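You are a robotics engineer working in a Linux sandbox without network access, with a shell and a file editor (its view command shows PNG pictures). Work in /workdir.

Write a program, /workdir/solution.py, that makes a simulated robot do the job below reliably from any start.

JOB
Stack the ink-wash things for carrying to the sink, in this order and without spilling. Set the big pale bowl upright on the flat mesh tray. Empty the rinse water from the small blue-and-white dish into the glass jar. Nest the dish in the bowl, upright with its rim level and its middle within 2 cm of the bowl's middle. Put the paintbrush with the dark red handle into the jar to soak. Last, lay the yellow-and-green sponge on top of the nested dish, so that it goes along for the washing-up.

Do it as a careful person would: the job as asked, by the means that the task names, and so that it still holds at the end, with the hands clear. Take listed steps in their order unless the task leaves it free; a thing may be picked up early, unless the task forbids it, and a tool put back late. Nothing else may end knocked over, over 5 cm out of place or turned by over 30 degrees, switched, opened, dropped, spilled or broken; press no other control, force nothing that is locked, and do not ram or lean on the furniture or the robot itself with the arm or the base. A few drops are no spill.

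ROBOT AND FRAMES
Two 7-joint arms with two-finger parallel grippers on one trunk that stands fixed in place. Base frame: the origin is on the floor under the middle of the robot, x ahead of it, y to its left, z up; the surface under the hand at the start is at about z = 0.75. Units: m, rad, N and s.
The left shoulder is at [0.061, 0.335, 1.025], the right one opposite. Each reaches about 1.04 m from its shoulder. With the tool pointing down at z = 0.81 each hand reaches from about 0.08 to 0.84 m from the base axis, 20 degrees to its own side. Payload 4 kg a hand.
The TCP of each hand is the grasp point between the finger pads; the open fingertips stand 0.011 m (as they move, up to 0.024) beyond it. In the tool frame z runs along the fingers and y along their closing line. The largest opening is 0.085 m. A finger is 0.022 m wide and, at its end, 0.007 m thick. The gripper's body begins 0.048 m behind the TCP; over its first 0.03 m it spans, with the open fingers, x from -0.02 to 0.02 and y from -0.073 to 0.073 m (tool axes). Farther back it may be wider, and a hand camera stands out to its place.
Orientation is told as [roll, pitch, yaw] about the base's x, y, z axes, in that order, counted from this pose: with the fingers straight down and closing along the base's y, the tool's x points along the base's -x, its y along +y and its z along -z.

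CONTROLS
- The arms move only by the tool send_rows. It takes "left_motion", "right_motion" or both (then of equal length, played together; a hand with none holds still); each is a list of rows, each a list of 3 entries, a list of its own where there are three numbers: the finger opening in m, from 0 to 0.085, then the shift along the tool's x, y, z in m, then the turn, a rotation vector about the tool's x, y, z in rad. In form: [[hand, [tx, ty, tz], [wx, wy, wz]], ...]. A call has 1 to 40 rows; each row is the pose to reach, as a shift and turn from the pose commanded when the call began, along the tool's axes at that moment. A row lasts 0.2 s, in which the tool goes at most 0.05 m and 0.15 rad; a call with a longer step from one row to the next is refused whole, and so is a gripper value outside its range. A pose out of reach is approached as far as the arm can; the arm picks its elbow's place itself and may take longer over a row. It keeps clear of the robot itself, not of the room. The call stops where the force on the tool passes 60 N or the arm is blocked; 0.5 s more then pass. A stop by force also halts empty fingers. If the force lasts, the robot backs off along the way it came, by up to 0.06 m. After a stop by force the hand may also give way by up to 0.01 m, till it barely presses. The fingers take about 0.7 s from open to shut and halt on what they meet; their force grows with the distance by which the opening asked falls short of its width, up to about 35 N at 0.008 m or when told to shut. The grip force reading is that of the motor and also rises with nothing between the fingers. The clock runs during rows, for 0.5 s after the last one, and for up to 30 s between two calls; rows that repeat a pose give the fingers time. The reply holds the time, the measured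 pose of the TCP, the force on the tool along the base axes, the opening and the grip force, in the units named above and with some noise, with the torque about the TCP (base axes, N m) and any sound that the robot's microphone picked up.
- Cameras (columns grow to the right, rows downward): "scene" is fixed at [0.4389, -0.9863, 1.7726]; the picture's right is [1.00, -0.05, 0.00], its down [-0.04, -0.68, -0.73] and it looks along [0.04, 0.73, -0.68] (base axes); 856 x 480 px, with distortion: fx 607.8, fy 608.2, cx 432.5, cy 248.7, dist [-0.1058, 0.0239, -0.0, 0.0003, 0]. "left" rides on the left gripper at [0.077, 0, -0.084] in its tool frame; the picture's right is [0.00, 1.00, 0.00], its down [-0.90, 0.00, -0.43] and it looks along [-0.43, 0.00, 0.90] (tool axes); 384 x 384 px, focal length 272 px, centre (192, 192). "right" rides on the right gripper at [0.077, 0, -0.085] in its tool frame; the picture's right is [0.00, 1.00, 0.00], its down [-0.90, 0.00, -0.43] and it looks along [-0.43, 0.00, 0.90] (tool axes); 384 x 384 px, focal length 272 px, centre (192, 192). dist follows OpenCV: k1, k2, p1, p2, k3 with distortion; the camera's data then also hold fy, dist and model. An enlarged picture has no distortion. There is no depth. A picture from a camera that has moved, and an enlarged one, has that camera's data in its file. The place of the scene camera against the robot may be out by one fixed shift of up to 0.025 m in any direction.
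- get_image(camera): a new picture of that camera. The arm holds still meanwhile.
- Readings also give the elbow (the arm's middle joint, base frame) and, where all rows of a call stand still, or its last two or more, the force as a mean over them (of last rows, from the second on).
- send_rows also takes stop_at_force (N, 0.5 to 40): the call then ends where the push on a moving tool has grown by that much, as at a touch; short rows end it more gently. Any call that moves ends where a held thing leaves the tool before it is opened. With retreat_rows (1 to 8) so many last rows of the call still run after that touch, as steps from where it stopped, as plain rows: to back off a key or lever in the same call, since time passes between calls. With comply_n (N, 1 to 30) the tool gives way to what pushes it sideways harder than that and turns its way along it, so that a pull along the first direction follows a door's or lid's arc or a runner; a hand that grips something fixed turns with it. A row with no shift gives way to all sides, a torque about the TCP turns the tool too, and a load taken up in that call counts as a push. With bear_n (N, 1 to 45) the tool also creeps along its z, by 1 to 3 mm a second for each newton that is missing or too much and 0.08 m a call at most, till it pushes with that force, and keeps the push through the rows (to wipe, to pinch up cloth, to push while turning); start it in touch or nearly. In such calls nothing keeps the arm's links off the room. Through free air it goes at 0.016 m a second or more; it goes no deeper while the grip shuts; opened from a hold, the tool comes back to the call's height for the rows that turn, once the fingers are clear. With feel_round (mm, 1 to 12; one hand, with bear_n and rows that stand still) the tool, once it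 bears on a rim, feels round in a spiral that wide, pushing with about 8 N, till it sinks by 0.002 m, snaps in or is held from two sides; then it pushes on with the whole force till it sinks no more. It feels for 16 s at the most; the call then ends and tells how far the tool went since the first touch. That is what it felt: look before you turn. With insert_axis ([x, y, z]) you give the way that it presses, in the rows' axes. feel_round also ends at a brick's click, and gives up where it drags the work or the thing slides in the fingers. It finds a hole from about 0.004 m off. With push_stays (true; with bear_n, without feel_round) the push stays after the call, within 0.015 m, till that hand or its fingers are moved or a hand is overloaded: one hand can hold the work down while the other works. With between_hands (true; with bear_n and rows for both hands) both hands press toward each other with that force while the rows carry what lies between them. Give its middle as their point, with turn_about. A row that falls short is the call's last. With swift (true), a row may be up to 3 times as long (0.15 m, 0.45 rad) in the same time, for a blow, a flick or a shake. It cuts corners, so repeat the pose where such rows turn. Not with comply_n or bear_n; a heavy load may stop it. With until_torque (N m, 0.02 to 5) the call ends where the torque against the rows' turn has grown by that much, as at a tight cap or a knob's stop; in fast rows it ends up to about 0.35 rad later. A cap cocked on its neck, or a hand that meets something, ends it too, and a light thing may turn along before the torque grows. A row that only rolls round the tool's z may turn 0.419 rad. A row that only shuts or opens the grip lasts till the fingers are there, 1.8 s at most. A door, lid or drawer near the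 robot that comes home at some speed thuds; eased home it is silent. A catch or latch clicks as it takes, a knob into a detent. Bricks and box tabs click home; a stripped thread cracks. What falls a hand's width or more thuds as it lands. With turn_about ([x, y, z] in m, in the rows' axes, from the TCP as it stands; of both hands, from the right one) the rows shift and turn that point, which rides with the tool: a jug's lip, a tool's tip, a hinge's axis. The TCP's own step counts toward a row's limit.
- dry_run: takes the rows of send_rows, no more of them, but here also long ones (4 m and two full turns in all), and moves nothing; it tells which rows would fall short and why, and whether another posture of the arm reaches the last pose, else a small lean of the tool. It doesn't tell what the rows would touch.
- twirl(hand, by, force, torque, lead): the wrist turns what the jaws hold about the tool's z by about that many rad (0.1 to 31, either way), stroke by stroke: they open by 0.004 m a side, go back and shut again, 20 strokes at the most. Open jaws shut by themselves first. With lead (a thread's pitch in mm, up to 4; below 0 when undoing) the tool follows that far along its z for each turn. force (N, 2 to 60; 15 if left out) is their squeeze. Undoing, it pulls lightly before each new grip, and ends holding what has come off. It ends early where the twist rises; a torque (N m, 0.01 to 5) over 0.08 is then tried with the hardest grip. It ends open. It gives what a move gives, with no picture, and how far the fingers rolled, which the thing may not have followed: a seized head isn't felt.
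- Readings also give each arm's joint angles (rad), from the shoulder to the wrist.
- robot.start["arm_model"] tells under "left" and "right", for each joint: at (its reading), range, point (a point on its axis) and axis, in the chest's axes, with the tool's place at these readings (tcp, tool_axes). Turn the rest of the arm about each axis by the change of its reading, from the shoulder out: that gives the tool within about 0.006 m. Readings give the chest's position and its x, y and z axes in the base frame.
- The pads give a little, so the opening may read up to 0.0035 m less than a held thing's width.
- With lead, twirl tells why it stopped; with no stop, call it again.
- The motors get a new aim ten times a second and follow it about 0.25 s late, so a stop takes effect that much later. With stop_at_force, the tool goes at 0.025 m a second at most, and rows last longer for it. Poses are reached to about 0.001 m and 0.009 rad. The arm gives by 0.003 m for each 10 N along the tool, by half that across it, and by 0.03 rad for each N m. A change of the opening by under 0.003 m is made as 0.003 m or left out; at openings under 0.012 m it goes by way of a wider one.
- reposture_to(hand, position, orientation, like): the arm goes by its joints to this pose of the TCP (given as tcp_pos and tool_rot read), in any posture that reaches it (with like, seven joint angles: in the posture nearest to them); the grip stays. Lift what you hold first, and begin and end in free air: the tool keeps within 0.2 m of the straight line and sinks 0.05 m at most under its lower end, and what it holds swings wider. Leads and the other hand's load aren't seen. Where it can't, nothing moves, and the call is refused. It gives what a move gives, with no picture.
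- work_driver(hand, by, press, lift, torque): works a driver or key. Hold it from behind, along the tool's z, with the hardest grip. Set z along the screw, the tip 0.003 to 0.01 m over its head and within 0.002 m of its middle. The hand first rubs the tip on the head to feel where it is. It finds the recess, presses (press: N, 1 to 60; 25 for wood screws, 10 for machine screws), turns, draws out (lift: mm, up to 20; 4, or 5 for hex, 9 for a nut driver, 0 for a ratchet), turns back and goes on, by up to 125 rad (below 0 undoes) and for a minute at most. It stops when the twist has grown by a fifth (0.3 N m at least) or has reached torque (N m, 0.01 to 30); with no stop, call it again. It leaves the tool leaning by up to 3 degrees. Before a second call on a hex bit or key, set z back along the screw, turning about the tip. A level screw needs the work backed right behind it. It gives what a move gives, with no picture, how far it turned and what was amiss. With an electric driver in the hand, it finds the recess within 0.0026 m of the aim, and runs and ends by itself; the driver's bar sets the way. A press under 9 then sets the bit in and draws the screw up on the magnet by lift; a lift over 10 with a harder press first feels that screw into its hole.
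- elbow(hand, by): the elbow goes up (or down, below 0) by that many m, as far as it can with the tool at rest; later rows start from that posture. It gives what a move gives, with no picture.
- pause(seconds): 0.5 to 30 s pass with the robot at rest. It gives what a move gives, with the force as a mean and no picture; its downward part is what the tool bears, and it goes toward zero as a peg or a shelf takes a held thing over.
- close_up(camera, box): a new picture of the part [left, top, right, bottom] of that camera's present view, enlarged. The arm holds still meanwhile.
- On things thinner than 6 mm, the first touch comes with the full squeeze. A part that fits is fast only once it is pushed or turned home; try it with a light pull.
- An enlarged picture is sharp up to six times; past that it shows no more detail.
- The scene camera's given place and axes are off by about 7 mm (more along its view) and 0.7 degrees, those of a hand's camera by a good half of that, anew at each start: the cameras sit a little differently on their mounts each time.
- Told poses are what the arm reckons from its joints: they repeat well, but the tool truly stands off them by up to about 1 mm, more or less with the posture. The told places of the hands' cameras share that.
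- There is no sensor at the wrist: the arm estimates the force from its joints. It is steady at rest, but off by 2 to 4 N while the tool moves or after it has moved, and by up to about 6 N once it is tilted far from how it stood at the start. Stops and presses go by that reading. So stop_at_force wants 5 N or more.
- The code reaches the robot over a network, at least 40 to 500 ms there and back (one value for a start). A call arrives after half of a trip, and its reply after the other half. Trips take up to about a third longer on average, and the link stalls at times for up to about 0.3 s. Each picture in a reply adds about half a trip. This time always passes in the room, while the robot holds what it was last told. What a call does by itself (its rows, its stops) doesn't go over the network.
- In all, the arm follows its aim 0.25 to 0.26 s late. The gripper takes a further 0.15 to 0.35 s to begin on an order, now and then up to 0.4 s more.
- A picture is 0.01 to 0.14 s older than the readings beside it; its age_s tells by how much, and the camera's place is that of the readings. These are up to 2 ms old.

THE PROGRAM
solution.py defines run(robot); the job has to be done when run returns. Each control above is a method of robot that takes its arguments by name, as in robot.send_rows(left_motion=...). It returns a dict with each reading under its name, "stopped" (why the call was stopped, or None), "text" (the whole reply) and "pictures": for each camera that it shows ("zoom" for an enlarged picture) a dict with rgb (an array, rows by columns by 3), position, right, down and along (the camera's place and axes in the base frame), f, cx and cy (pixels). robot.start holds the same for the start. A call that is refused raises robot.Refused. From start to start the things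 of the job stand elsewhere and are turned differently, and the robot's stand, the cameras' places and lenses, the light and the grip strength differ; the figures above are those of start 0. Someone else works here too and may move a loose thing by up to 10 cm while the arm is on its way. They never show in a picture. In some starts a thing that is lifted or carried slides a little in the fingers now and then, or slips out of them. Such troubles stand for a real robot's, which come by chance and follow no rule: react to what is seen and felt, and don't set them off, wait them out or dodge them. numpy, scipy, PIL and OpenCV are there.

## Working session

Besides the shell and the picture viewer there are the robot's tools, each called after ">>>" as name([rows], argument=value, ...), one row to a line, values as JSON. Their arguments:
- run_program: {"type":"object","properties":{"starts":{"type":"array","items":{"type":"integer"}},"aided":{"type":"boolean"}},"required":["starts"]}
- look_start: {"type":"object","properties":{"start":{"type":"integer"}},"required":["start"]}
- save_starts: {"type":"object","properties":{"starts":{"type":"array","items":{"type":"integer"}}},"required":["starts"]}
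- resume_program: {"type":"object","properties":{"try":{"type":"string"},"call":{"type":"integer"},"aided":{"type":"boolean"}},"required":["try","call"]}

Start 0 reads:
t: 0.0
left_tcp_pos: [0.4483, 0.102, 1.0961]
left_tool_rot: [0.0, 0.0, 0.0]
left_wrist_force: [0.0, 0.0, 0.0]
left_torque: [0.0, 0.0, 0.0]
left_opening: 0.0853
left_grip_force: 0.0
left_joint angles: [0.241, 0.365, -0.44, 1.285, 0.152, 1.525, 2.48]
left_elbow: [0.2049, 0.3012, 1.419]
right_tcp_pos: [0.3298, -0.1806, 1.2003]
right_tool_rot: [0.0, -0.001, -0.002]
right_wrist_force: [0.0, 0.0, 0.0]
right_torque: [0.0, 0.0, 0.0]
right_opening: 0.0853
right_grip_force: 0.0
right_joint angles: [0.522, 0.0, 0.021, 1.365, 0.0, 1.775, 2.639]
right_elbow: [0.063, -0.335, 1.446]
chest position: [0.0, 0.0002, 1.0248]
chest axes: [[1.0, -0.0002, 0.0], [0.0002, 1.0, 0.0], [0.0, 0.0, 1.0]]
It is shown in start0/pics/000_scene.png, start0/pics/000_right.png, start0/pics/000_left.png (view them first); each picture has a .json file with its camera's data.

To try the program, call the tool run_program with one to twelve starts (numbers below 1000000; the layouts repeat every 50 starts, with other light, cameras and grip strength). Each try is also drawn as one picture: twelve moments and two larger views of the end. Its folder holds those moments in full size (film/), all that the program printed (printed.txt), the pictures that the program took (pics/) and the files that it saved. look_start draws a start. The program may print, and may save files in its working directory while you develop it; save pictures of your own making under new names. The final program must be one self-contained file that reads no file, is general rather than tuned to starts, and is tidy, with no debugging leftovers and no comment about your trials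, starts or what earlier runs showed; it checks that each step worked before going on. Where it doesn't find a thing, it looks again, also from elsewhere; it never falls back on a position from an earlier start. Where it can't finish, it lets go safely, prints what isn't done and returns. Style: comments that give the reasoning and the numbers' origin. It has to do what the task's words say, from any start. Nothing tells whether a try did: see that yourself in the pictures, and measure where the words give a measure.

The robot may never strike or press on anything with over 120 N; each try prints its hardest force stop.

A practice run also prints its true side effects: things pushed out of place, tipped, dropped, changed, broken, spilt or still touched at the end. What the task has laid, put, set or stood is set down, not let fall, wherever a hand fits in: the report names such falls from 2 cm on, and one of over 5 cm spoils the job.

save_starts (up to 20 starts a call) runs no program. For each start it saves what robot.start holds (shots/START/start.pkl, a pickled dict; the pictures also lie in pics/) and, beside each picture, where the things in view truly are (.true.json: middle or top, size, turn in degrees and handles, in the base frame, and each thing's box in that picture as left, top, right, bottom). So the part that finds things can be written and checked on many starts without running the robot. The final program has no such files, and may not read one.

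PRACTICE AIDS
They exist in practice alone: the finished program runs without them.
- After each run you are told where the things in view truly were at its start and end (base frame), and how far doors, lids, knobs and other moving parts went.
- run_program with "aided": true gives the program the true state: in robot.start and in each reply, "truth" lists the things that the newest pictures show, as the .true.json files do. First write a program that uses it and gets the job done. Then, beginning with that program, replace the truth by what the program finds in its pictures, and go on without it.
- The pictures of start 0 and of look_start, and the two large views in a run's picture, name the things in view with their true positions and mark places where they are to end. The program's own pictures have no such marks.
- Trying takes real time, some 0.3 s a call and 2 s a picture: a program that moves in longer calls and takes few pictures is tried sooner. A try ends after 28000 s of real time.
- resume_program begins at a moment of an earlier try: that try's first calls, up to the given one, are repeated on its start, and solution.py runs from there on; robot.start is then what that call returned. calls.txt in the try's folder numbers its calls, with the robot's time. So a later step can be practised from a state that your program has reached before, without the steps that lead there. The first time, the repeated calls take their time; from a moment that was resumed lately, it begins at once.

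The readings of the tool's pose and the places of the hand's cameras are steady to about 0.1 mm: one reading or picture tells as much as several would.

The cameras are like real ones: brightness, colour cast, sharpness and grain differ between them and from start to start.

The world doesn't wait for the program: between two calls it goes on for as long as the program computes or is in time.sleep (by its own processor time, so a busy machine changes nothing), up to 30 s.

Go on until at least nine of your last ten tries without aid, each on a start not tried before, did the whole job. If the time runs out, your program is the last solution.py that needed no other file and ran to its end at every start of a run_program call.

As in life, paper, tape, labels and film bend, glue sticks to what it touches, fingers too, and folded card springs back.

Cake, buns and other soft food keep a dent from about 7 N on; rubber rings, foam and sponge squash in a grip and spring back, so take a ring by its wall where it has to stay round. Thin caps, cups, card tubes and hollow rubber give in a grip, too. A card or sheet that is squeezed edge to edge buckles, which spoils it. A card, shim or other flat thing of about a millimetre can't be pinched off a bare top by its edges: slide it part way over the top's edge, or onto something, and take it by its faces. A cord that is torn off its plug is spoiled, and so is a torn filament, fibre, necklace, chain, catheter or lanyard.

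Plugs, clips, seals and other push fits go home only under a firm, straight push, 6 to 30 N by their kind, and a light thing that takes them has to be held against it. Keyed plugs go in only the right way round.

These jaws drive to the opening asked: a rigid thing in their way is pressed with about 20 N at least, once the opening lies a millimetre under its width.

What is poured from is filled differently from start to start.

```bash
cd /workdir; ls -laR . | head -50; cat start0/pics/*.json
```

```text
.:
total 16
drwxr-xr-x  4 agent agent 4096 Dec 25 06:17 .
drwxr-xr-x 22 root  root  4096 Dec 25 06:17 ..
drwxr-xr-x  2 agent agent 4096 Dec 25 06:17 pics
drwxr-xr-x  3 agent agent 4096 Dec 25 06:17 start0

./pics:
total 8
drwxr-xr-x 2 agent agent 4096 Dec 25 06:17 .
drwxr-xr-x 4 agent agent 4096 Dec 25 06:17 ..

./start0:
total 12
drwxr-xr-x 3 agent agent 4096 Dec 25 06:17 .
drwxr-xr-x 4 agent agent 4096 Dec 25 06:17 ..
drwxr-xr-x 2 agent agent 4096 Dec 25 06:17 pics

./start0/pics:
total 1008
drwxr-xr-x 2 agent agent   4096 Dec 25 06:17 .
drwxr-xr-x 3 agent agent   4096 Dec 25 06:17 ..
-rw-r--r-- 1 agent agent    194 Jan  1  1970 000_left.json
-rw-r--r-- 1 agent agent 244991 Jan  1  1970 000_left.png
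-rw-r--r-- 1 agent agent    196 Jan  1  1970 000_right.json
-rw-r--r-- 1 agent agent 216212 Jan  1  1970 000_right.png
-rw-r--r-- 1 agent agent    274 Jan  1  1970 000_scene.json
-rw-r--r-- 1 agent agent 546078 Jan  1  1970 000_scene.png
{"position": [0.371, 0.1026, 1.1806], "right": [0.0011, 1.0, -0.0002], "down": [0.903, -0.0009, 0.4297], "along": [0.4297, -0.0005, -0.903], "f": 272.2, "cx": 192.0, "cy": 192.0, "age_s": 0.021}{"position": [0.2528, -0.1807, 1.2848], "right": [0.003, 1.0, 0.0011], "down": [0.9024, -0.0032, 0.4309], "along": [0.4309, -0.0003, -0.9024], "f": 272.2, "cx": 192.0, "cy": 192.0, "age_s": 0.039}{"position": [0.4389, -0.9863, 1.7726], "right": [0.9986, -0.0534, 0.0], "down": [-0.0364, -0.6801, -0.7322], "along": [0.0391, 0.7312, -0.6811], "f": 607.8, "cx": 432.5, "cy": 248.7, "fy": 608.2, "dist": [-0.1058, 0.0239, -0.0, 0.0003, 0], "model": "radial", "age_s": 0.04}
```

View /workdir/start0/pics/000_scene.png

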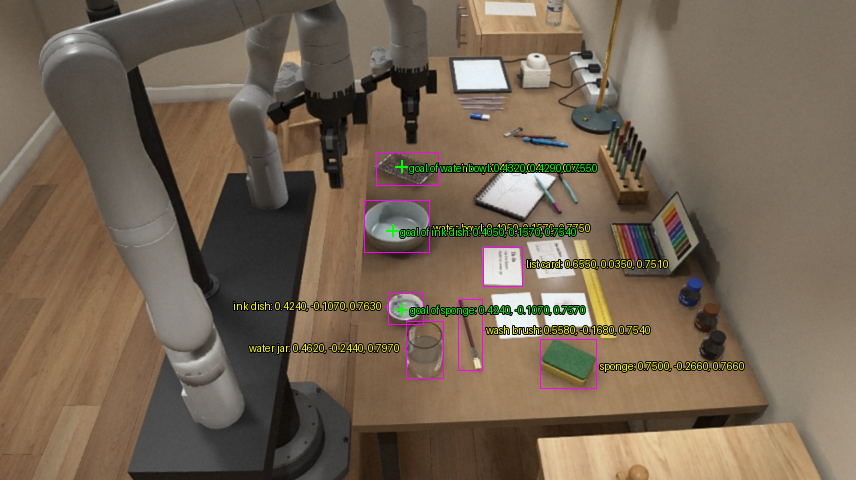

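View /workdir/start0/pics/000_right.png

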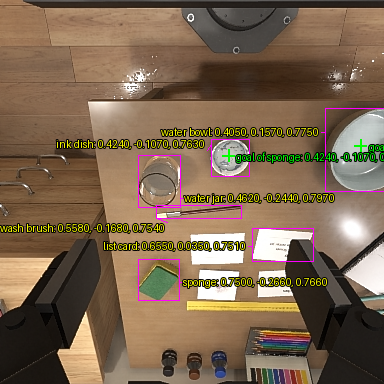

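View /workdir/start0/pics/000_left.png

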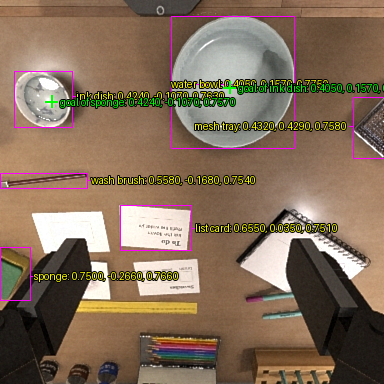

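>>> save_starts(starts=[0,1,2,3,4,5,6,7,8,9,10,11,12,13,14,15,16,17,18,19])

```text
shots/0: start.pkl, pics/000_scene.true.json, pics/000_right.true.json, pics/000_left.true.json
shots/1: start.pkl, pics/000_scene.true.json, pics/000_right.true.json, pics/000_left.true.json
shots/2: start.pkl, pics/000_scene.true.json, pics/000_right.true.json, pics/000_left.true.json
shots/3: start.pkl, pics/000_scene.true.json, pics/000_right.true.json, pics/000_left.true.json
shots/4: start.pkl, pics/000_scene.true.json, pics/000_right.true.json, pics/000_left.true.json
shots/5: start.pkl, pics/000_scene.true.json, pics/000_right.true.json, pics/000_left.true.json
shots/6: start.pkl, pics/000_scene.true.json, pics/000_right.true.json, pics/000_left.true.json
shots/7: start.pkl, pics/000_scene.true.json, pics/000_right.true.json, pics/000_left.true.json
shots/8: start.pkl, pics/000_scene.true.json, pics/000_right.true.json, pics/000_left.true.json
shots/9: start.pkl, pics/000_scene.true.json, pics/000_right.true.json, pics/000_left.true.json
shots/10: start.pkl, pics/000_scene.true.json, pics/000_right.true.json, pics/000_left.true.json
shots/11: start.pkl, pics/000_scene.true.json, pics/000_right.true.json, pics/000_left.true.json
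shots/12: start.pkl, pics/000_scene.true.json, pics/000_right.true.json, pics/000_left.true.json
shots/13: start.pkl, pics/000_scene.true.json, pics/000_right.true.json, pics/000_left.true.json
shots/14: start.pkl, pics/000_scene.true.json, pics/000_right.true.json, pics/000_left.true.json
shots/15: start.pkl, pics/000_scene.true.json, pics/000_right.true.json, pics/000_left.true.json
shots/16: start.pkl, pics/000_scene.true.json, pics/000_right.true.json, pics/000_left.true.json
shots/17: start.pkl, pics/000_scene.true.json, pics/000_right.true.json, pics/000_left.true.json
shots/18: start.pkl, pics/000_scene.true.json, pics/000_right.true.json, pics/000_left.true.json
shots/19: start.pkl, pics/000_scene.true.json, pics/000_right.true.json, pics/000_left.true.json
```

```bash
cd /workdir; nproc; free -g; python3 -V; python3 -c "import cv2,scipy,numpy,PIL;print(cv2.__version__,scipy.__version__,numpy.__version__,PIL.__version__)"; pip list 2>/dev/null
```

```text
2
               total        used        free      shared  buff/cache   available
Mem:               3           0           3           0           0           3
Swap:              0           0           0
Python 3.13.15
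4.12.0 1.16.1 2.3.5 12.3.0
```

```bash
cd /workdir; ls -R shots/0; cat shots/0/pics/000_scene.true.json; echo; cat shots/0/pics/000_left.true.json; python3 -c "
import pickle
d=pickle.load(open('shots/0/start.pkl','rb'))
for k,v in d.items():
    if k=='pictures':
        for c,p in v.items(): print(c,{a:(b if a!='rgb' else b.shape) for a,b in p.items()})
    else: print(k,repr(v))
"
```

```text
shots/0:
pics
start.pkl

shots/0/pics:
000_left.json
000_left.png
000_left.true.json
000_right.json
000_right.png
000_right.true.json
000_scene.json
000_scene.png
000_scene.true.json
{"time_s": 0.0, "things": [{"name": "water bowl", "centre": [0.405, 0.157, 0.775], "size": [0.16, 0.156, 0.051], "yaw": -136.0, "tilt": 0, "foot_top_z": [0.75, 0.801], "box": [364, 200, 429, 252]}, {"name": "mesh tray", "centre": [0.432, 0.429, 0.758], "size": [0.15, 0.09, 0.017], "yaw": -35.0, "tilt": 0, "foot_top_z": [0.75, 0.767], "box": [376, 152, 438, 185]}, {"name": "ink dish", "centre": [0.424, -0.107, 0.763], "size": [0.076, 0.074, 0.027], "yaw": 48.0, "tilt": 0, "foot_top_z": [0.75, 0.777], "box": [388, 293, 423, 324]}, {"name": "water jar", "centre": [0.462, -0.244, 0.797], "size": [0.074, 0.074, 0.095], "yaw": 64.0, "tilt": 0, "foot_top_z": [0.75, 0.845], "box": [406, 321, 443, 378]}, {"name": "water bowl", "top": [0.405, 0.157, 0.754], "size": [0.098, 0.098], "yaw": -136.0}, {"name": "wash brush", "centre": [0.558, -0.168, 0.754], "size": [0.19, 0.012, 0.008], "yaw": -83.0, "tilt": 0, "foot_top_z": [0.75, 0.758], "box": [458, 299, 482, 370]}, {"name": "sponge", "centre": [0.75, -0.266, 0.766], "corners": [[0.804, -0.267, 0.767], [0.73, -0.216, 0.753], [0.696, -0.266, 0.767], [0.77, -0.316, 0.779]], "top_z": 0.782, "box": [540, 339, 596, 388]}, {"name": "list card", "centre": [0.655, 0.035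, 0.751], "size": [0.127, 0.089, 0.001], "yaw": -95.0, "tilt": 0, "foot_top_z": [0.75, 0.751], "box": [483, 247, 522, 286]}]}
{"time_s": 0.0, "things": [{"name": "water bowl", "centre": [0.405, 0.157, 0.775], "size": [0.16, 0.156, 0.051], "yaw": -136.0, "tilt": 0, "foot_top_z": [0.75, 0.801], "box": [171, 16, 294, 148]}, {"name": "mesh tray", "centre": [0.432, 0.429, 0.758], "size": [0.15, 0.09, 0.017], "yaw": -35.0, "tilt": 0, "foot_top_z": [0.75, 0.767], "box": [353, 97, 384, 158]}, {"name": "ink dish", "centre": [0.424, -0.107, 0.763], "size": [0.076, 0.074, 0.027], "yaw": 48.0, "tilt": 0, "foot_top_z": [0.75, 0.777], "box": [14, 71, 72, 127]}, {"name": "water jar", "centre": [0.462, -0.244, 0.797], "size": [0.074, 0.074, 0.095], "yaw": 64.0, "tilt": 0, "foot_top_z": [0.75, 0.845]}, {"name": "water bowl", "top": [0.405, 0.157, 0.754], "size": [0.098, 0.098], "yaw": -136.0}, {"name": "wash brush", "centre": [0.558, -0.168, 0.754], "size": [0.19, 0.012, 0.008], "yaw": -83.0, "tilt": 0, "foot_top_z": [0.75, 0.758], "box": [0, 173, 87, 188]}, {"name": "sponge", "centre": [0.75, -0.266, 0.766], "corners": [[0.804, -0.267, 0.767], [0.73, -0.216, 0.753], [0.696, -0.266, 0.767], [0.77, -0.316, 0.779]], "top_z": 0.782, "box": [0, 247, 30, 300]}, {"name": "list card", "centre": [0.655, 0.035, 0.751], "size": [0.127, 0.089, 0.001], "yaw": -95.0, "tilt": 0, "foot_top_z": [0.75, 0.751], "box": [120, 205, 191, 250]}]}stopped None
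text 't: 0.0\nleft_tcp_pos: [0.4483, 0.102, 1.0961]\nleft_tool_rot: [0.0, 0.0, 0.0]\nleft_wrist_force: [0.0, 0.0, 0.0]\nleft_torque: [0.0, 0.0, 0.0]\nleft_opening: 0.0853\nleft_grip_force: 0.0\nleft_joint angles: [0.241, 0.365, -0.44, 1.285, 0.152, 1.525, 2.48]\nleft_elbow: [0.2049, 0.3012, 1.419]\nright_tcp_pos: [0.3298, -0.1806, 1.2003]\nright_tool_rot: [0.0, -0.001, -0.002]\nright_wrist_force: [0.0, 0.0, 0.0]\nright_torque: [0.0, 0.0, 0.0]\nright_opening: 0.0853\nright_grip_force: 0.0\nright_joint angles: [0.522, 0.0, 0.021, 1.365, 0.0, 1.775, 2.639]\nright_elbow: [0.063, -0.335, 1.446]\nchest position: [0.0, 0.0002, 1.0248]\nchest axes: [[1.0, -0.0002, 0.0], [0.0002, 1.0, 0.0], [0.0, 0.0, 1.0]]'
t 0.0
left_tcp_pos [0.4483, 0.102, 1.0961]
left_tool_rot [0.0, 0.0, 0.0]
left_wrist_force [0.0, 0.0, 0.0]
left_torque [0.0, 0.0, 0.0]
left_opening 0.0853
left_grip_force 0.0
left_joint angles [0.241, 0.365, -0.44, 1.285, 0.152, 1.525, 2.48]
left_elbow [0.2049, 0.3012, 1.419]
right_tcp_pos [0.3298, -0.1806, 1.2003]
right_tool_rot [0.0, -0.001, -0.002]
right_wrist_force [0.0, 0.0, 0.0]
right_torque [0.0, 0.0, 0.0]
right_opening 0.0853
right_grip_force 0.0
right_joint angles [0.522, 0.0, 0.021, 1.365, 0.0, 1.775, 2.639]
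right_elbow [0.063, -0.335, 1.446]
chest position [0.0, 0.0002, 1.0248]
chest axes [[1.0, -0.0002, 0.0], [0.0002, 1.0, 0.0], [0.0, 0.0, 1.0]]
scene {'position': array([ 0.4389, -0.9863,  1.7726]), 'right': array([ 0.9986, -0.0534,  0.    ]), 'down': array([-0.0364, -0.6801, -0.7322]), 'along': array([ 0.0391,  0.7312, -0.6811]), 'f': 607.8, 'cx': 432.5, 'cy': 248.7, 'fy': 608.2, 'dist': array([-0.1058,  0.0239, -0.    ,  0.0003,  0.    ]), 'model': 'radial', 'age_s': 0.04, 'rgb': (480, 856, 3)}
right {'position': array([ 0.2528, -0.1807,  1.2848]), 'right': array([0.003 , 1.    , 0.0011]), 'down': array([ 0.9024, -0.0032,  0.4309]), 'along': array([ 4.309e-01, -3.000e-04, -9.024e-01]), 'f': 272.2, 'cx': 192.0, 'cy': 192.0, 'age_s': 0.039, 'rgb': (384, 384, 3)}
left {'position': array([0.371 , 0.1026, 1.1806]), 'right': array([ 1.1e-03,  1.0e+00, -2.0e-04]), 'down': array([ 9.030e-01, -9.000e-04,  4.297e-01]), 'along': array([ 4.297e-01, -5.000e-04, -9.030e-01]), 'f': 272.2, 'cx': 192.0, 'cy': 192.0, 'age_s': 0.021, 'rgb': (384, 384, 3)}
arm_model {'left': {'at': [0.24138, 0.36442, -0.43947, 1.28456, 0.15237, 1.52489, 2.47959], 'range': [[-3.05433, 3.05433], [-2.19911, 2.19911], [-3.05433, 3.05433], [0.03491, 2.53073], [-3.05433, 3.05433], [-2.04204, 2.04204], [-3.05433, 3.05433]], 'point': [[0.06, 0.33, -0.1284], [0.0613, 0.3352, 0.0], [0.1356, 0.3235, 0.1966], [0.2046, 0.3006, 0.3941], [0.3649, 0.1676, 0.3856], [0.4483, 0.1023, 0.3808], [0.4482, 0.1022, 0.2133]], 'axis': [[0.0, 0.0, -1.0], [0.239, 0.971, 0.0], [0.3461, -0.0852, 0.9343], [0.6023, 0.7837, -0.1516], [0.7878, -0.6142, -0.0455], [0.6149, 0.7886, 0.0], [0.0003, -0.0003, -1.0]], 'slides': [False, False, False, False, False, False, False], 'tcp': [0.4483, 0.1021, 0.0712], 'tool_axes': [[-1.0, 0.0003, -0.0003],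 [0.0003, 1.0, -0.0003], [0.0003, -0.0003, -1.0]]}, 'right': {'at': [0.52185, -0.00017, 0.02059, 1.36485, 0.00017, 1.77535, 2.63841], 'range': [[-3.05433, 3.05433], [-2.19911, 2.19911], [-3.05433, 3.05433], [0.03491, 2.53073], [-3.05433, 3.05433], [-2.04204, 2.04204], [-3.05433, 3.05433]], 'point': [[0.06, -0.33, -0.1284], [0.0627, -0.3347, 0.0], [0.0658, -0.3402, 0.2104], [0.0627, -0.3346, 0.4208], [0.2386, -0.231, 0.4634], [0.3294, -0.181, 0.4851], [0.3296, -0.1808, 0.3177]], 'axis': [[0.0, 0.0, 1.0], [-0.4985, 0.8669, 0.0], [0.0001, 0.0001, -1.0], [-0.4805, 0.877, 0.0], [-0.8584, -0.4703, -0.2047], [-0.4805, 0.877, -0.0001], [-0.0014, -0.0007, 1.0]], 'slides': [False, False, False, False, False, False, False], 'tcp': [0.3298, -0.1807, 0.1756], 'tool_axes': [[-1.0, 0.002, -0.0014], [0.002, 1.0, 0.0007], [0.0014, 0.0007, -1.0]]}}
```

```bash
cd /workdir; mkdir -p dev; cat > dev/montage.py <<'E'
import sys,cv2,numpy as np
def montage(paths,cols,out,scale=1.0):
    ims=[cv2.imread(p) if isinstance(p,str) else p for p in paths]
    ims=[cv2.resize(i,None,fx=scale,fy=scale,interpolation=cv2.INTER_AREA if scale<1 else cv2.INTER_CUBIC) for i in ims]
    h=max(i.shape[0] for i in ims);w=max(i.shape[1] for i in ims)
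    rows=(len(ims)+cols-1)//cols
    M=np.zeros((rows*h,cols*w,3),np.uint8)
    for k,i in enumerate(ims):
        M[k//cols*h:k//cols*h+i.shape[0],k%cols*w:k%cols*w+i.shape[1]]=i
    cv2.imwrite(out,M)
if __name__=='__main__':
    montage(sys.argv[4:],int(sys.argv[2]),sys.argv[1],float(sys.argv[3]))
E
python3 dev/montage.py dev/m1.png 2 1 shots/{0,1,2,3,4,5}/pics/000_scene.png
python3 dev/montage.py dev/m2.png 2 1 shots/{6,7,8,9,10,11}/pics/000_scene.png
python3 - <<'E'
import json
for s in range(20):
    T={}
    for c in ['scene','left','right']:
        for t in json.load(open(f'shots/{s}/pics/000_{c}.true.json'))['things']:
            if 'centre' in t: T[t['name']]=t
    print(s)
    for n,t in T.items(): print('   ',n,t['centre'],t.get('size'),t.get('yaw'),t.get('tilt'),t.get('foot_top_z'),t.get('top_z',''))
E
```

```text
0
    water bowl [0.405, 0.157, 0.775] [0.16, 0.156, 0.051] -136.0 0 [0.75, 0.801] 
    mesh tray [0.432, 0.429, 0.758] [0.15, 0.09, 0.017] -35.0 0 [0.75, 0.767] 
    ink dish [0.424, -0.107, 0.763] [0.076, 0.074, 0.027] 48.0 0 [0.75, 0.777] 
    water jar [0.462, -0.244, 0.797] [0.074, 0.074, 0.095] 64.0 0 [0.75, 0.845] 
    wash brush [0.558, -0.168, 0.754] [0.19, 0.012, 0.008] -83.0 0 [0.75, 0.758] 
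    sponge [0.75, -0.266, 0.766] None None None None 0.782
    list card [0.655, 0.035, 0.751] [0.127, 0.089, 0.001] -95.0 0 [0.75, 0.751] 
1
    water bowl [0.36, 0.243, 0.775] [0.16, 0.156, 0.051] 83.0 0 [0.75, 0.801] 
    mesh tray [0.387, 0.526, 0.758] [0.15, 0.09, 0.017] 176.0 0 [0.75, 0.767] 
    ink dish [0.491, -0.133, 0.763] [0.076, 0.074, 0.027] -159.0 0 [0.75, 0.777] 
    water jar [0.357, -0.257, 0.797] [0.074, 0.074, 0.095] 175.0 0 [0.75, 0.845] 
    wash brush [0.7, -0.163, 0.754] [0.19, 0.012, 0.008] 6.0 0 [0.75, 0.758] 
    sponge [0.63, -0.257, 0.766] None None None None 0.782
2
    water bowl [0.302, 0.047, 0.775] [0.16, 0.156, 0.051] 25.0 0 [0.75, 0.801] 
    mesh tray [0.281, 0.392, 0.758] [0.15, 0.09, 0.017] -62.0 0 [0.75, 0.767] 
    ink dish [0.28, -0.145, 0.763] [0.076, 0.074, 0.027] 57.0 0 [0.75, 0.777] 
    water jar [0.338, -0.383, 0.797] [0.074, 0.074, 0.095] -102.0 0 [0.75, 0.845] 
    wash brush [0.773, -0.355, 0.754] [0.19, 0.012, 0.008] 119.0 0 [0.75, 0.758] 
    sponge [0.459, -0.335, 0.766] None None None None 0.782
    list card [0.555, -0.015, 0.751] [0.127, 0.089, 0.001] -95.0 0 [0.75, 0.751] 
3
    water bowl [0.402, 0.02, 0.775] [0.16, 0.156, 0.051] 92.0 0 [0.75, 0.801] 
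    mesh tray [0.447, 0.432, 0.758] [0.15, 0.09, 0.017] -113.0 0 [0.75, 0.767] 
    ink dish [0.361, -0.143, 0.763] [0.076, 0.074, 0.027] -96.0 0 [0.75, 0.777] 
    water jar [0.462, -0.311, 0.797] [0.074, 0.074, 0.095] 26.0 0 [0.75, 0.845] 
    wash brush [0.524, -0.132, 0.754] [0.19, 0.012, 0.008] -99.0 0 [0.75, 0.758] 
    sponge [0.822, -0.323, 0.766] None None None None 0.782
4
    water bowl [0.355, 0.032, 0.775] [0.16, 0.156, 0.051] 101.0 0 [0.75, 0.801] 
    mesh tray [0.299, 0.281, 0.758] [0.15, 0.09, 0.017] 31.0 0 [0.75, 0.767] 
    ink dish [0.298, -0.348, 0.763] [0.076, 0.074, 0.027] -13.0 0 [0.75, 0.777] 
    water jar [0.575, -0.252, 0.797] [0.074, 0.074, 0.095] -53.0 0 [0.75, 0.845] 
    wash brush [0.484, -0.279, 0.754] [0.19, 0.012, 0.008] -101.0 0 [0.75, 0.758] 
    sponge [0.813, -0.263, 0.766] None None None None 0.782
    list card [0.555, 0.035, 0.751] [0.127, 0.089, 0.001] -95.0 0 [0.75, 0.751] 
    swatch card [0.675, 0.055, 0.751] [0.127, 0.089, 0.001] -86.0 0 [0.75, 0.751] 
    wash card [0.565, -0.12, 0.751] [0.127, 0.089, 0.001] -88.0 0 [0.75, 0.751] 
    mixing tile [0.678, -0.115, 0.753] [0.1, 0.1, 0.007] -93.0 0 [0.75, 0.757] 
    ruler [0.758, -0.04, 0.751] [0.312, 0.034, 0.003] -91.0 0 [0.75, 0.753] 
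    pen cap [0.728, 0.238, 0.757] [0.014, 0.011, 0.036] 24.0 99 [0.746, 0.768] 
5
    water bowl [0.386, 0.042, 0.775] [0.16, 0.156, 0.051] -119.0 0 [0.75, 0.801] 
    mesh tray [0.314, 0.412, 0.758] [0.15, 0.09, 0.017] -151.0 0 [0.75, 0.767] 
    ink dish [0.316, -0.122, 0.763] [0.076, 0.074, 0.027] -1.0 0 [0.75, 0.777] 
    water jar [0.356, -0.239, 0.797] [0.074, 0.074, 0.095] -55.0 0 [0.75, 0.845] 
    wash brush [0.458, -0.203, 0.754] [0.19, 0.012, 0.008] -73.0 0 [0.75, 0.758] 
    sponge [0.653, -0.257, 0.766] None None None None 0.782
    list card [0.555, 0.035, 0.751] [0.127, 0.089, 0.001] -95.0 0 [0.75, 0.751] 
    swatch card [0.675, 0.055, 0.751] [0.127, 0.089, 0.001] -86.0 0 [0.75, 0.751] 
    wash card [0.565, -0.12, 0.751] [0.127, 0.089, 0.001] -88.0 0 [0.75, 0.751] 
    flower page [0.632, 0.323, 0.764] None None None None 
    sketchbook [0.626, 0.322, 0.761] [0.211, 0.154, 0.021] -124.0 0 [0.75, 0.771] 
6
    water bowl [0.408, 0.007, 0.775] [0.16, 0.156, 0.051] 27.0 0 [0.75, 0.801] 
    mesh tray [0.516, 0.211, 0.758] [0.15, 0.09, 0.017] -105.0 0 [0.75, 0.767] 
    ink dish [0.497, -0.226, 0.763] [0.076, 0.074, 0.027] -3.0 0 [0.75, 0.777] 
    water jar [0.42, -0.391, 0.797] [0.074, 0.074, 0.095] 178.0 0 [0.75, 0.845] 
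    wash brush [0.674, -0.364, 0.754] [0.19, 0.012, 0.008] -75.0 0 [0.75, 0.758] 
    sponge [0.777, -0.37, 0.766] None None None None 0.782
7
    water bowl [0.472, 0.124, 0.775] [0.16, 0.156, 0.051] -80.0 0 [0.75, 0.801] 
    mesh tray [0.505, 0.441, 0.758] [0.15, 0.09, 0.017] -175.0 0 [0.75, 0.767] 
    ink dish [0.464, -0.177, 0.763] [0.076, 0.074, 0.027] 150.0 0 [0.75, 0.777] 
    water jar [0.54, -0.335, 0.797] [0.074, 0.074, 0.095] 63.0 0 [0.75, 0.845] 
    wash brush [0.899, -0.145, 0.754] [0.19, 0.012, 0.008] -89.0 0 [0.75, 0.758] 
    sponge [0.746, -0.323, 0.766] None None None None 0.782
8
    water bowl [0.422, 0.046, 0.775] [0.16, 0.156, 0.051] -98.0 0 [0.75, 0.801] 
    mesh tray [0.396, 0.456, 0.758] [0.15, 0.09, 0.017] -83.0 0 [0.75, 0.767] 
    ink dish [0.45, -0.134, 0.763] [0.076, 0.074, 0.027] 82.0 0 [0.75, 0.777] 
    water jar [0.432, -0.371, 0.797] [0.074, 0.074, 0.095] -38.0 0 [0.75, 0.845] 
    wash brush [0.587, -0.053, 0.754] [0.19, 0.012, 0.008] -87.0 0 [0.75, 0.758] 
    sponge [0.578, -0.352, 0.766] None None None None 0.782
    list card [0.655, -0.015, 0.751] [0.127, 0.089, 0.001] -95.0 0 [0.75, 0.751] 
9
    water bowl [0.306, 0.039, 0.775] [0.16, 0.156, 0.051] -93.0 0 [0.75, 0.801] 
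    mesh tray [0.362, 0.21, 0.758] [0.15, 0.09, 0.017] -157.0 0 [0.75, 0.767] 
    ink dish [0.424, -0.163, 0.763] [0.076, 0.074, 0.027] 131.0 0 [0.75, 0.777] 
    water jar [0.339, -0.331, 0.797] [0.074, 0.074, 0.095] -117.0 0 [0.75, 0.845] 
    wash brush [0.611, -0.341, 0.754] [0.19, 0.012, 0.008] 168.0 0 [0.75, 0.758] 
    sponge [0.817, -0.361, 0.766] None None None None 0.782
10
    water bowl [0.308, 0.111, 0.775] [0.16, 0.156, 0.051] -58.0 0 [0.75, 0.801] 
    mesh tray [0.366, 0.43, 0.758] [0.15, 0.09, 0.017] 97.0 0 [0.75, 0.767] 
    ink dish [0.373, -0.089, 0.763] [0.076, 0.074, 0.027] 168.0 0 [0.75, 0.777] 
    water jar [0.313, -0.197, 0.797] [0.074, 0.074, 0.095] 169.0 0 [0.75, 0.845] 
    wash brush [0.73, -0.256, 0.754] [0.19, 0.012, 0.008] 95.0 0 [0.75, 0.758] 
    sponge [0.506, -0.216, 0.766] None None None None 0.782
    list card [0.555, 0.085, 0.751] [0.127, 0.089, 0.001] -95.0 0 [0.75, 0.751] 
    wash card [0.565, -0.07, 0.751] [0.127, 0.089, 0.001] -88.0 0 [0.75, 0.751] 
    swatch card [0.675, 0.105, 0.751] [0.127, 0.089, 0.001] -86.0 0 [0.75, 0.751] 
    rubber stamp [0.69, -0.51, 0.839] [0.062, 0.032, 0.078] -84.0 0 [0.8, 0.878] 
11
    water bowl [0.385, 0.099, 0.775] [0.16, 0.156, 0.051] -102.0 0 [0.75, 0.801] 
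    mesh tray [0.374, 0.393, 0.758] [0.15, 0.09, 0.017] 87.0 0 [0.75, 0.767] 
    ink dish [0.383, -0.277, 0.763] [0.076, 0.074, 0.027] 142.0 0 [0.75, 0.777] 
    water jar [0.447, -0.099, 0.797] [0.074, 0.074, 0.095] -70.0 0 [0.75, 0.845] 
    wash brush [0.583, -0.239, 0.754] [0.19, 0.012, 0.008] 77.0 0 [0.75, 0.758] 
    sponge [0.776, -0.334, 0.766] None None None None 0.782
12
    water bowl [0.333, 0.077, 0.775] [0.16, 0.156, 0.051] -175.0 0 [0.75, 0.801] 
    mesh tray [0.384, 0.368, 0.758] [0.15, 0.09, 0.017] 140.0 0 [0.75, 0.767] 
    ink dish [0.494, -0.207, 0.763] [0.076, 0.074, 0.027] -86.0 0 [0.75, 0.777] 
    water jar [0.361, -0.198, 0.797] [0.074, 0.074, 0.095] 24.0 0 [0.75, 0.845] 
    wash brush [0.72, -0.171, 0.754] [0.19, 0.012, 0.008] 6.0 0 [0.75, 0.758] 
    sponge [0.66, -0.277, 0.766] None None None None 0.782
13
    water bowl [0.402, 0.192, 0.775] [0.16, 0.156, 0.051] -178.0 0 [0.75, 0.801] 
    mesh tray [0.379, 0.513, 0.758] [0.15, 0.09, 0.017] 92.0 0 [0.75, 0.767] 
    ink dish [0.482, -0.081, 0.763] [0.076, 0.074, 0.027] -117.0 0 [0.75, 0.777] 
    water jar [0.369, -0.303, 0.797] [0.074, 0.074, 0.095] -101.0 0 [0.75, 0.845] 
    wash brush [0.527, -0.252, 0.754] [0.19, 0.012, 0.008] 89.0 0 [0.75, 0.758] 
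    sponge [0.763, -0.293, 0.766] None None None None 0.782
    list card [0.605, 0.035, 0.751] [0.127, 0.089, 0.001] -95.0 0 [0.75, 0.751] 
14
    water bowl [0.342, -0.018, 0.775] [0.16, 0.156, 0.051] 172.0 0 [0.75, 0.801] 
    mesh tray [0.305, 0.351, 0.758] [0.15, 0.09, 0.017] -87.0 0 [0.75, 0.767] 
    ink dish [0.317, -0.189, 0.763] [0.076, 0.074, 0.027] 129.0 0 [0.75, 0.777] 
    water jar [0.47, -0.192, 0.797] [0.074, 0.074, 0.095] 164.0 0 [0.75, 0.845] 
    wash brush [0.595, -0.313, 0.754] [0.19, 0.012, 0.008] -166.0 0 [0.75, 0.758] 
    sponge [0.835, -0.361, 0.766] None None None None 0.782
15
    water bowl [0.372, 0.084, 0.775] [0.16, 0.156, 0.051] 68.0 0 [0.75, 0.801] 
    mesh tray [0.338, 0.415, 0.758] [0.15, 0.09, 0.017] 42.0 0 [0.75, 0.767] 
    ink dish [0.38, -0.354, 0.763] [0.076, 0.074, 0.027] 159.0 0 [0.75, 0.777] 
    water jar [0.265, -0.174, 0.797] [0.074, 0.074, 0.095] -33.0 0 [0.75, 0.845] 
    wash brush [0.488, -0.219, 0.754] [0.19, 0.012, 0.008] 99.0 0 [0.75, 0.758] 
    sponge [0.85, -0.273, 0.766] None None None None 0.782
    wash card [0.565, -0.17, 0.751] [0.127, 0.089, 0.001] -88.0 0 [0.75, 0.751] 
    list card [0.555, -0.015, 0.751] [0.127, 0.089, 0.001] -95.0 0 [0.75, 0.751] 
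16
    water bowl [0.376, 0.068, 0.775] [0.16, 0.156, 0.051] 145.0 0 [0.75, 0.801] 
    mesh tray [0.321, 0.521, 0.758] [0.15, 0.09, 0.017] 5.0 0 [0.75, 0.767] 
    ink dish [0.473, -0.135, 0.763] [0.076, 0.074, 0.027] 99.0 0 [0.75, 0.777] 
    water jar [0.437, -0.317, 0.797] [0.074, 0.074, 0.095] 123.0 0 [0.75, 0.845] 
    wash brush [0.722, -0.251, 0.754] [0.19, 0.012, 0.008] -156.0 0 [0.75, 0.758] 
    sponge [0.561, -0.286, 0.766] None None None None 0.782
    list card [0.555, 0.035, 0.751] [0.127, 0.089, 0.001] -95.0 0 [0.75, 0.751] 
    wash card [0.565, -0.12, 0.751] [0.127, 0.089, 0.001] -88.0 0 [0.75, 0.751] 
    swatch card [0.675, 0.055, 0.751] [0.127, 0.089, 0.001] -86.0 0 [0.75, 0.751] 
    mixing tile [0.678, -0.115, 0.753] [0.1, 0.1, 0.007] -93.0 0 [0.75, 0.757] 
17
    water bowl [0.495, 0.047, 0.775] [0.16, 0.156, 0.051] 95.0 0 [0.75, 0.801] 
    mesh tray [0.476, 0.442, 0.758] [0.15, 0.09, 0.017] -49.0 0 [0.75, 0.767] 
    ink dish [0.425, -0.253, 0.763] [0.076, 0.074, 0.027] -51.0 0 [0.75, 0.777] 
    water jar [0.514, -0.387, 0.797] [0.074, 0.074, 0.095] 67.0 0 [0.75, 0.845] 
    wash brush [0.599, -0.217, 0.754] [0.19, 0.012, 0.008] -88.0 0 [0.75, 0.758] 
    sponge [0.754, -0.305, 0.766] None None None None 0.782
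    list card [0.655, -0.015, 0.751] [0.127, 0.089, 0.001] -95.0 0 [0.75, 0.751] 
    swatch card [0.775, 0.005, 0.751] [0.127, 0.089, 0.001] -86.0 0 [0.75, 0.751] 
    wash card [0.665, -0.17, 0.751] [0.127, 0.089, 0.001] -88.0 0 [0.75, 0.751] 
    flower page [0.732, 0.273, 0.764] None None None None 
    sketchbook [0.726, 0.272, 0.761] [0.211, 0.154, 0.021] -124.0 0 [0.75, 0.771] 
18
    water bowl [0.384, 0.139, 0.775] [0.16, 0.156, 0.051] 180.0 0 [0.75, 0.801] 
    mesh tray [0.454, 0.333, 0.758] [0.15, 0.09, 0.017] -24.0 0 [0.75, 0.767] 
    ink dish [0.452, -0.046, 0.763] [0.076, 0.074, 0.027] -150.0 0 [0.75, 0.777] 
    water jar [0.371, -0.243, 0.797] [0.074, 0.074, 0.095] 28.0 0 [0.75, 0.845] 
    wash brush [0.517, -0.222, 0.754] [0.19, 0.012, 0.008] -126.0 0 [0.75, 0.758] 
    sponge [0.745, -0.287, 0.766] None None None None 0.782
19
    water bowl [0.439, 0.227, 0.775] [0.16, 0.156, 0.051] 106.0 0 [0.75, 0.801] 
    mesh tray [0.394, 0.457, 0.758] [0.15, 0.09, 0.017] 169.0 0 [0.75, 0.767] 
    ink dish [0.368, 0.0, 0.763] [0.076, 0.074, 0.027] 140.0 0 [0.75, 0.777] 
    water jar [0.366, -0.176, 0.797] [0.074, 0.074, 0.095] 160.0 0 [0.75, 0.845] 
    wash brush [0.456, -0.213, 0.754] [0.19, 0.012, 0.008] 80.0 0 [0.75, 0.758] 
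    sponge [0.849, -0.269, 0.766] None None None None 0.782
```

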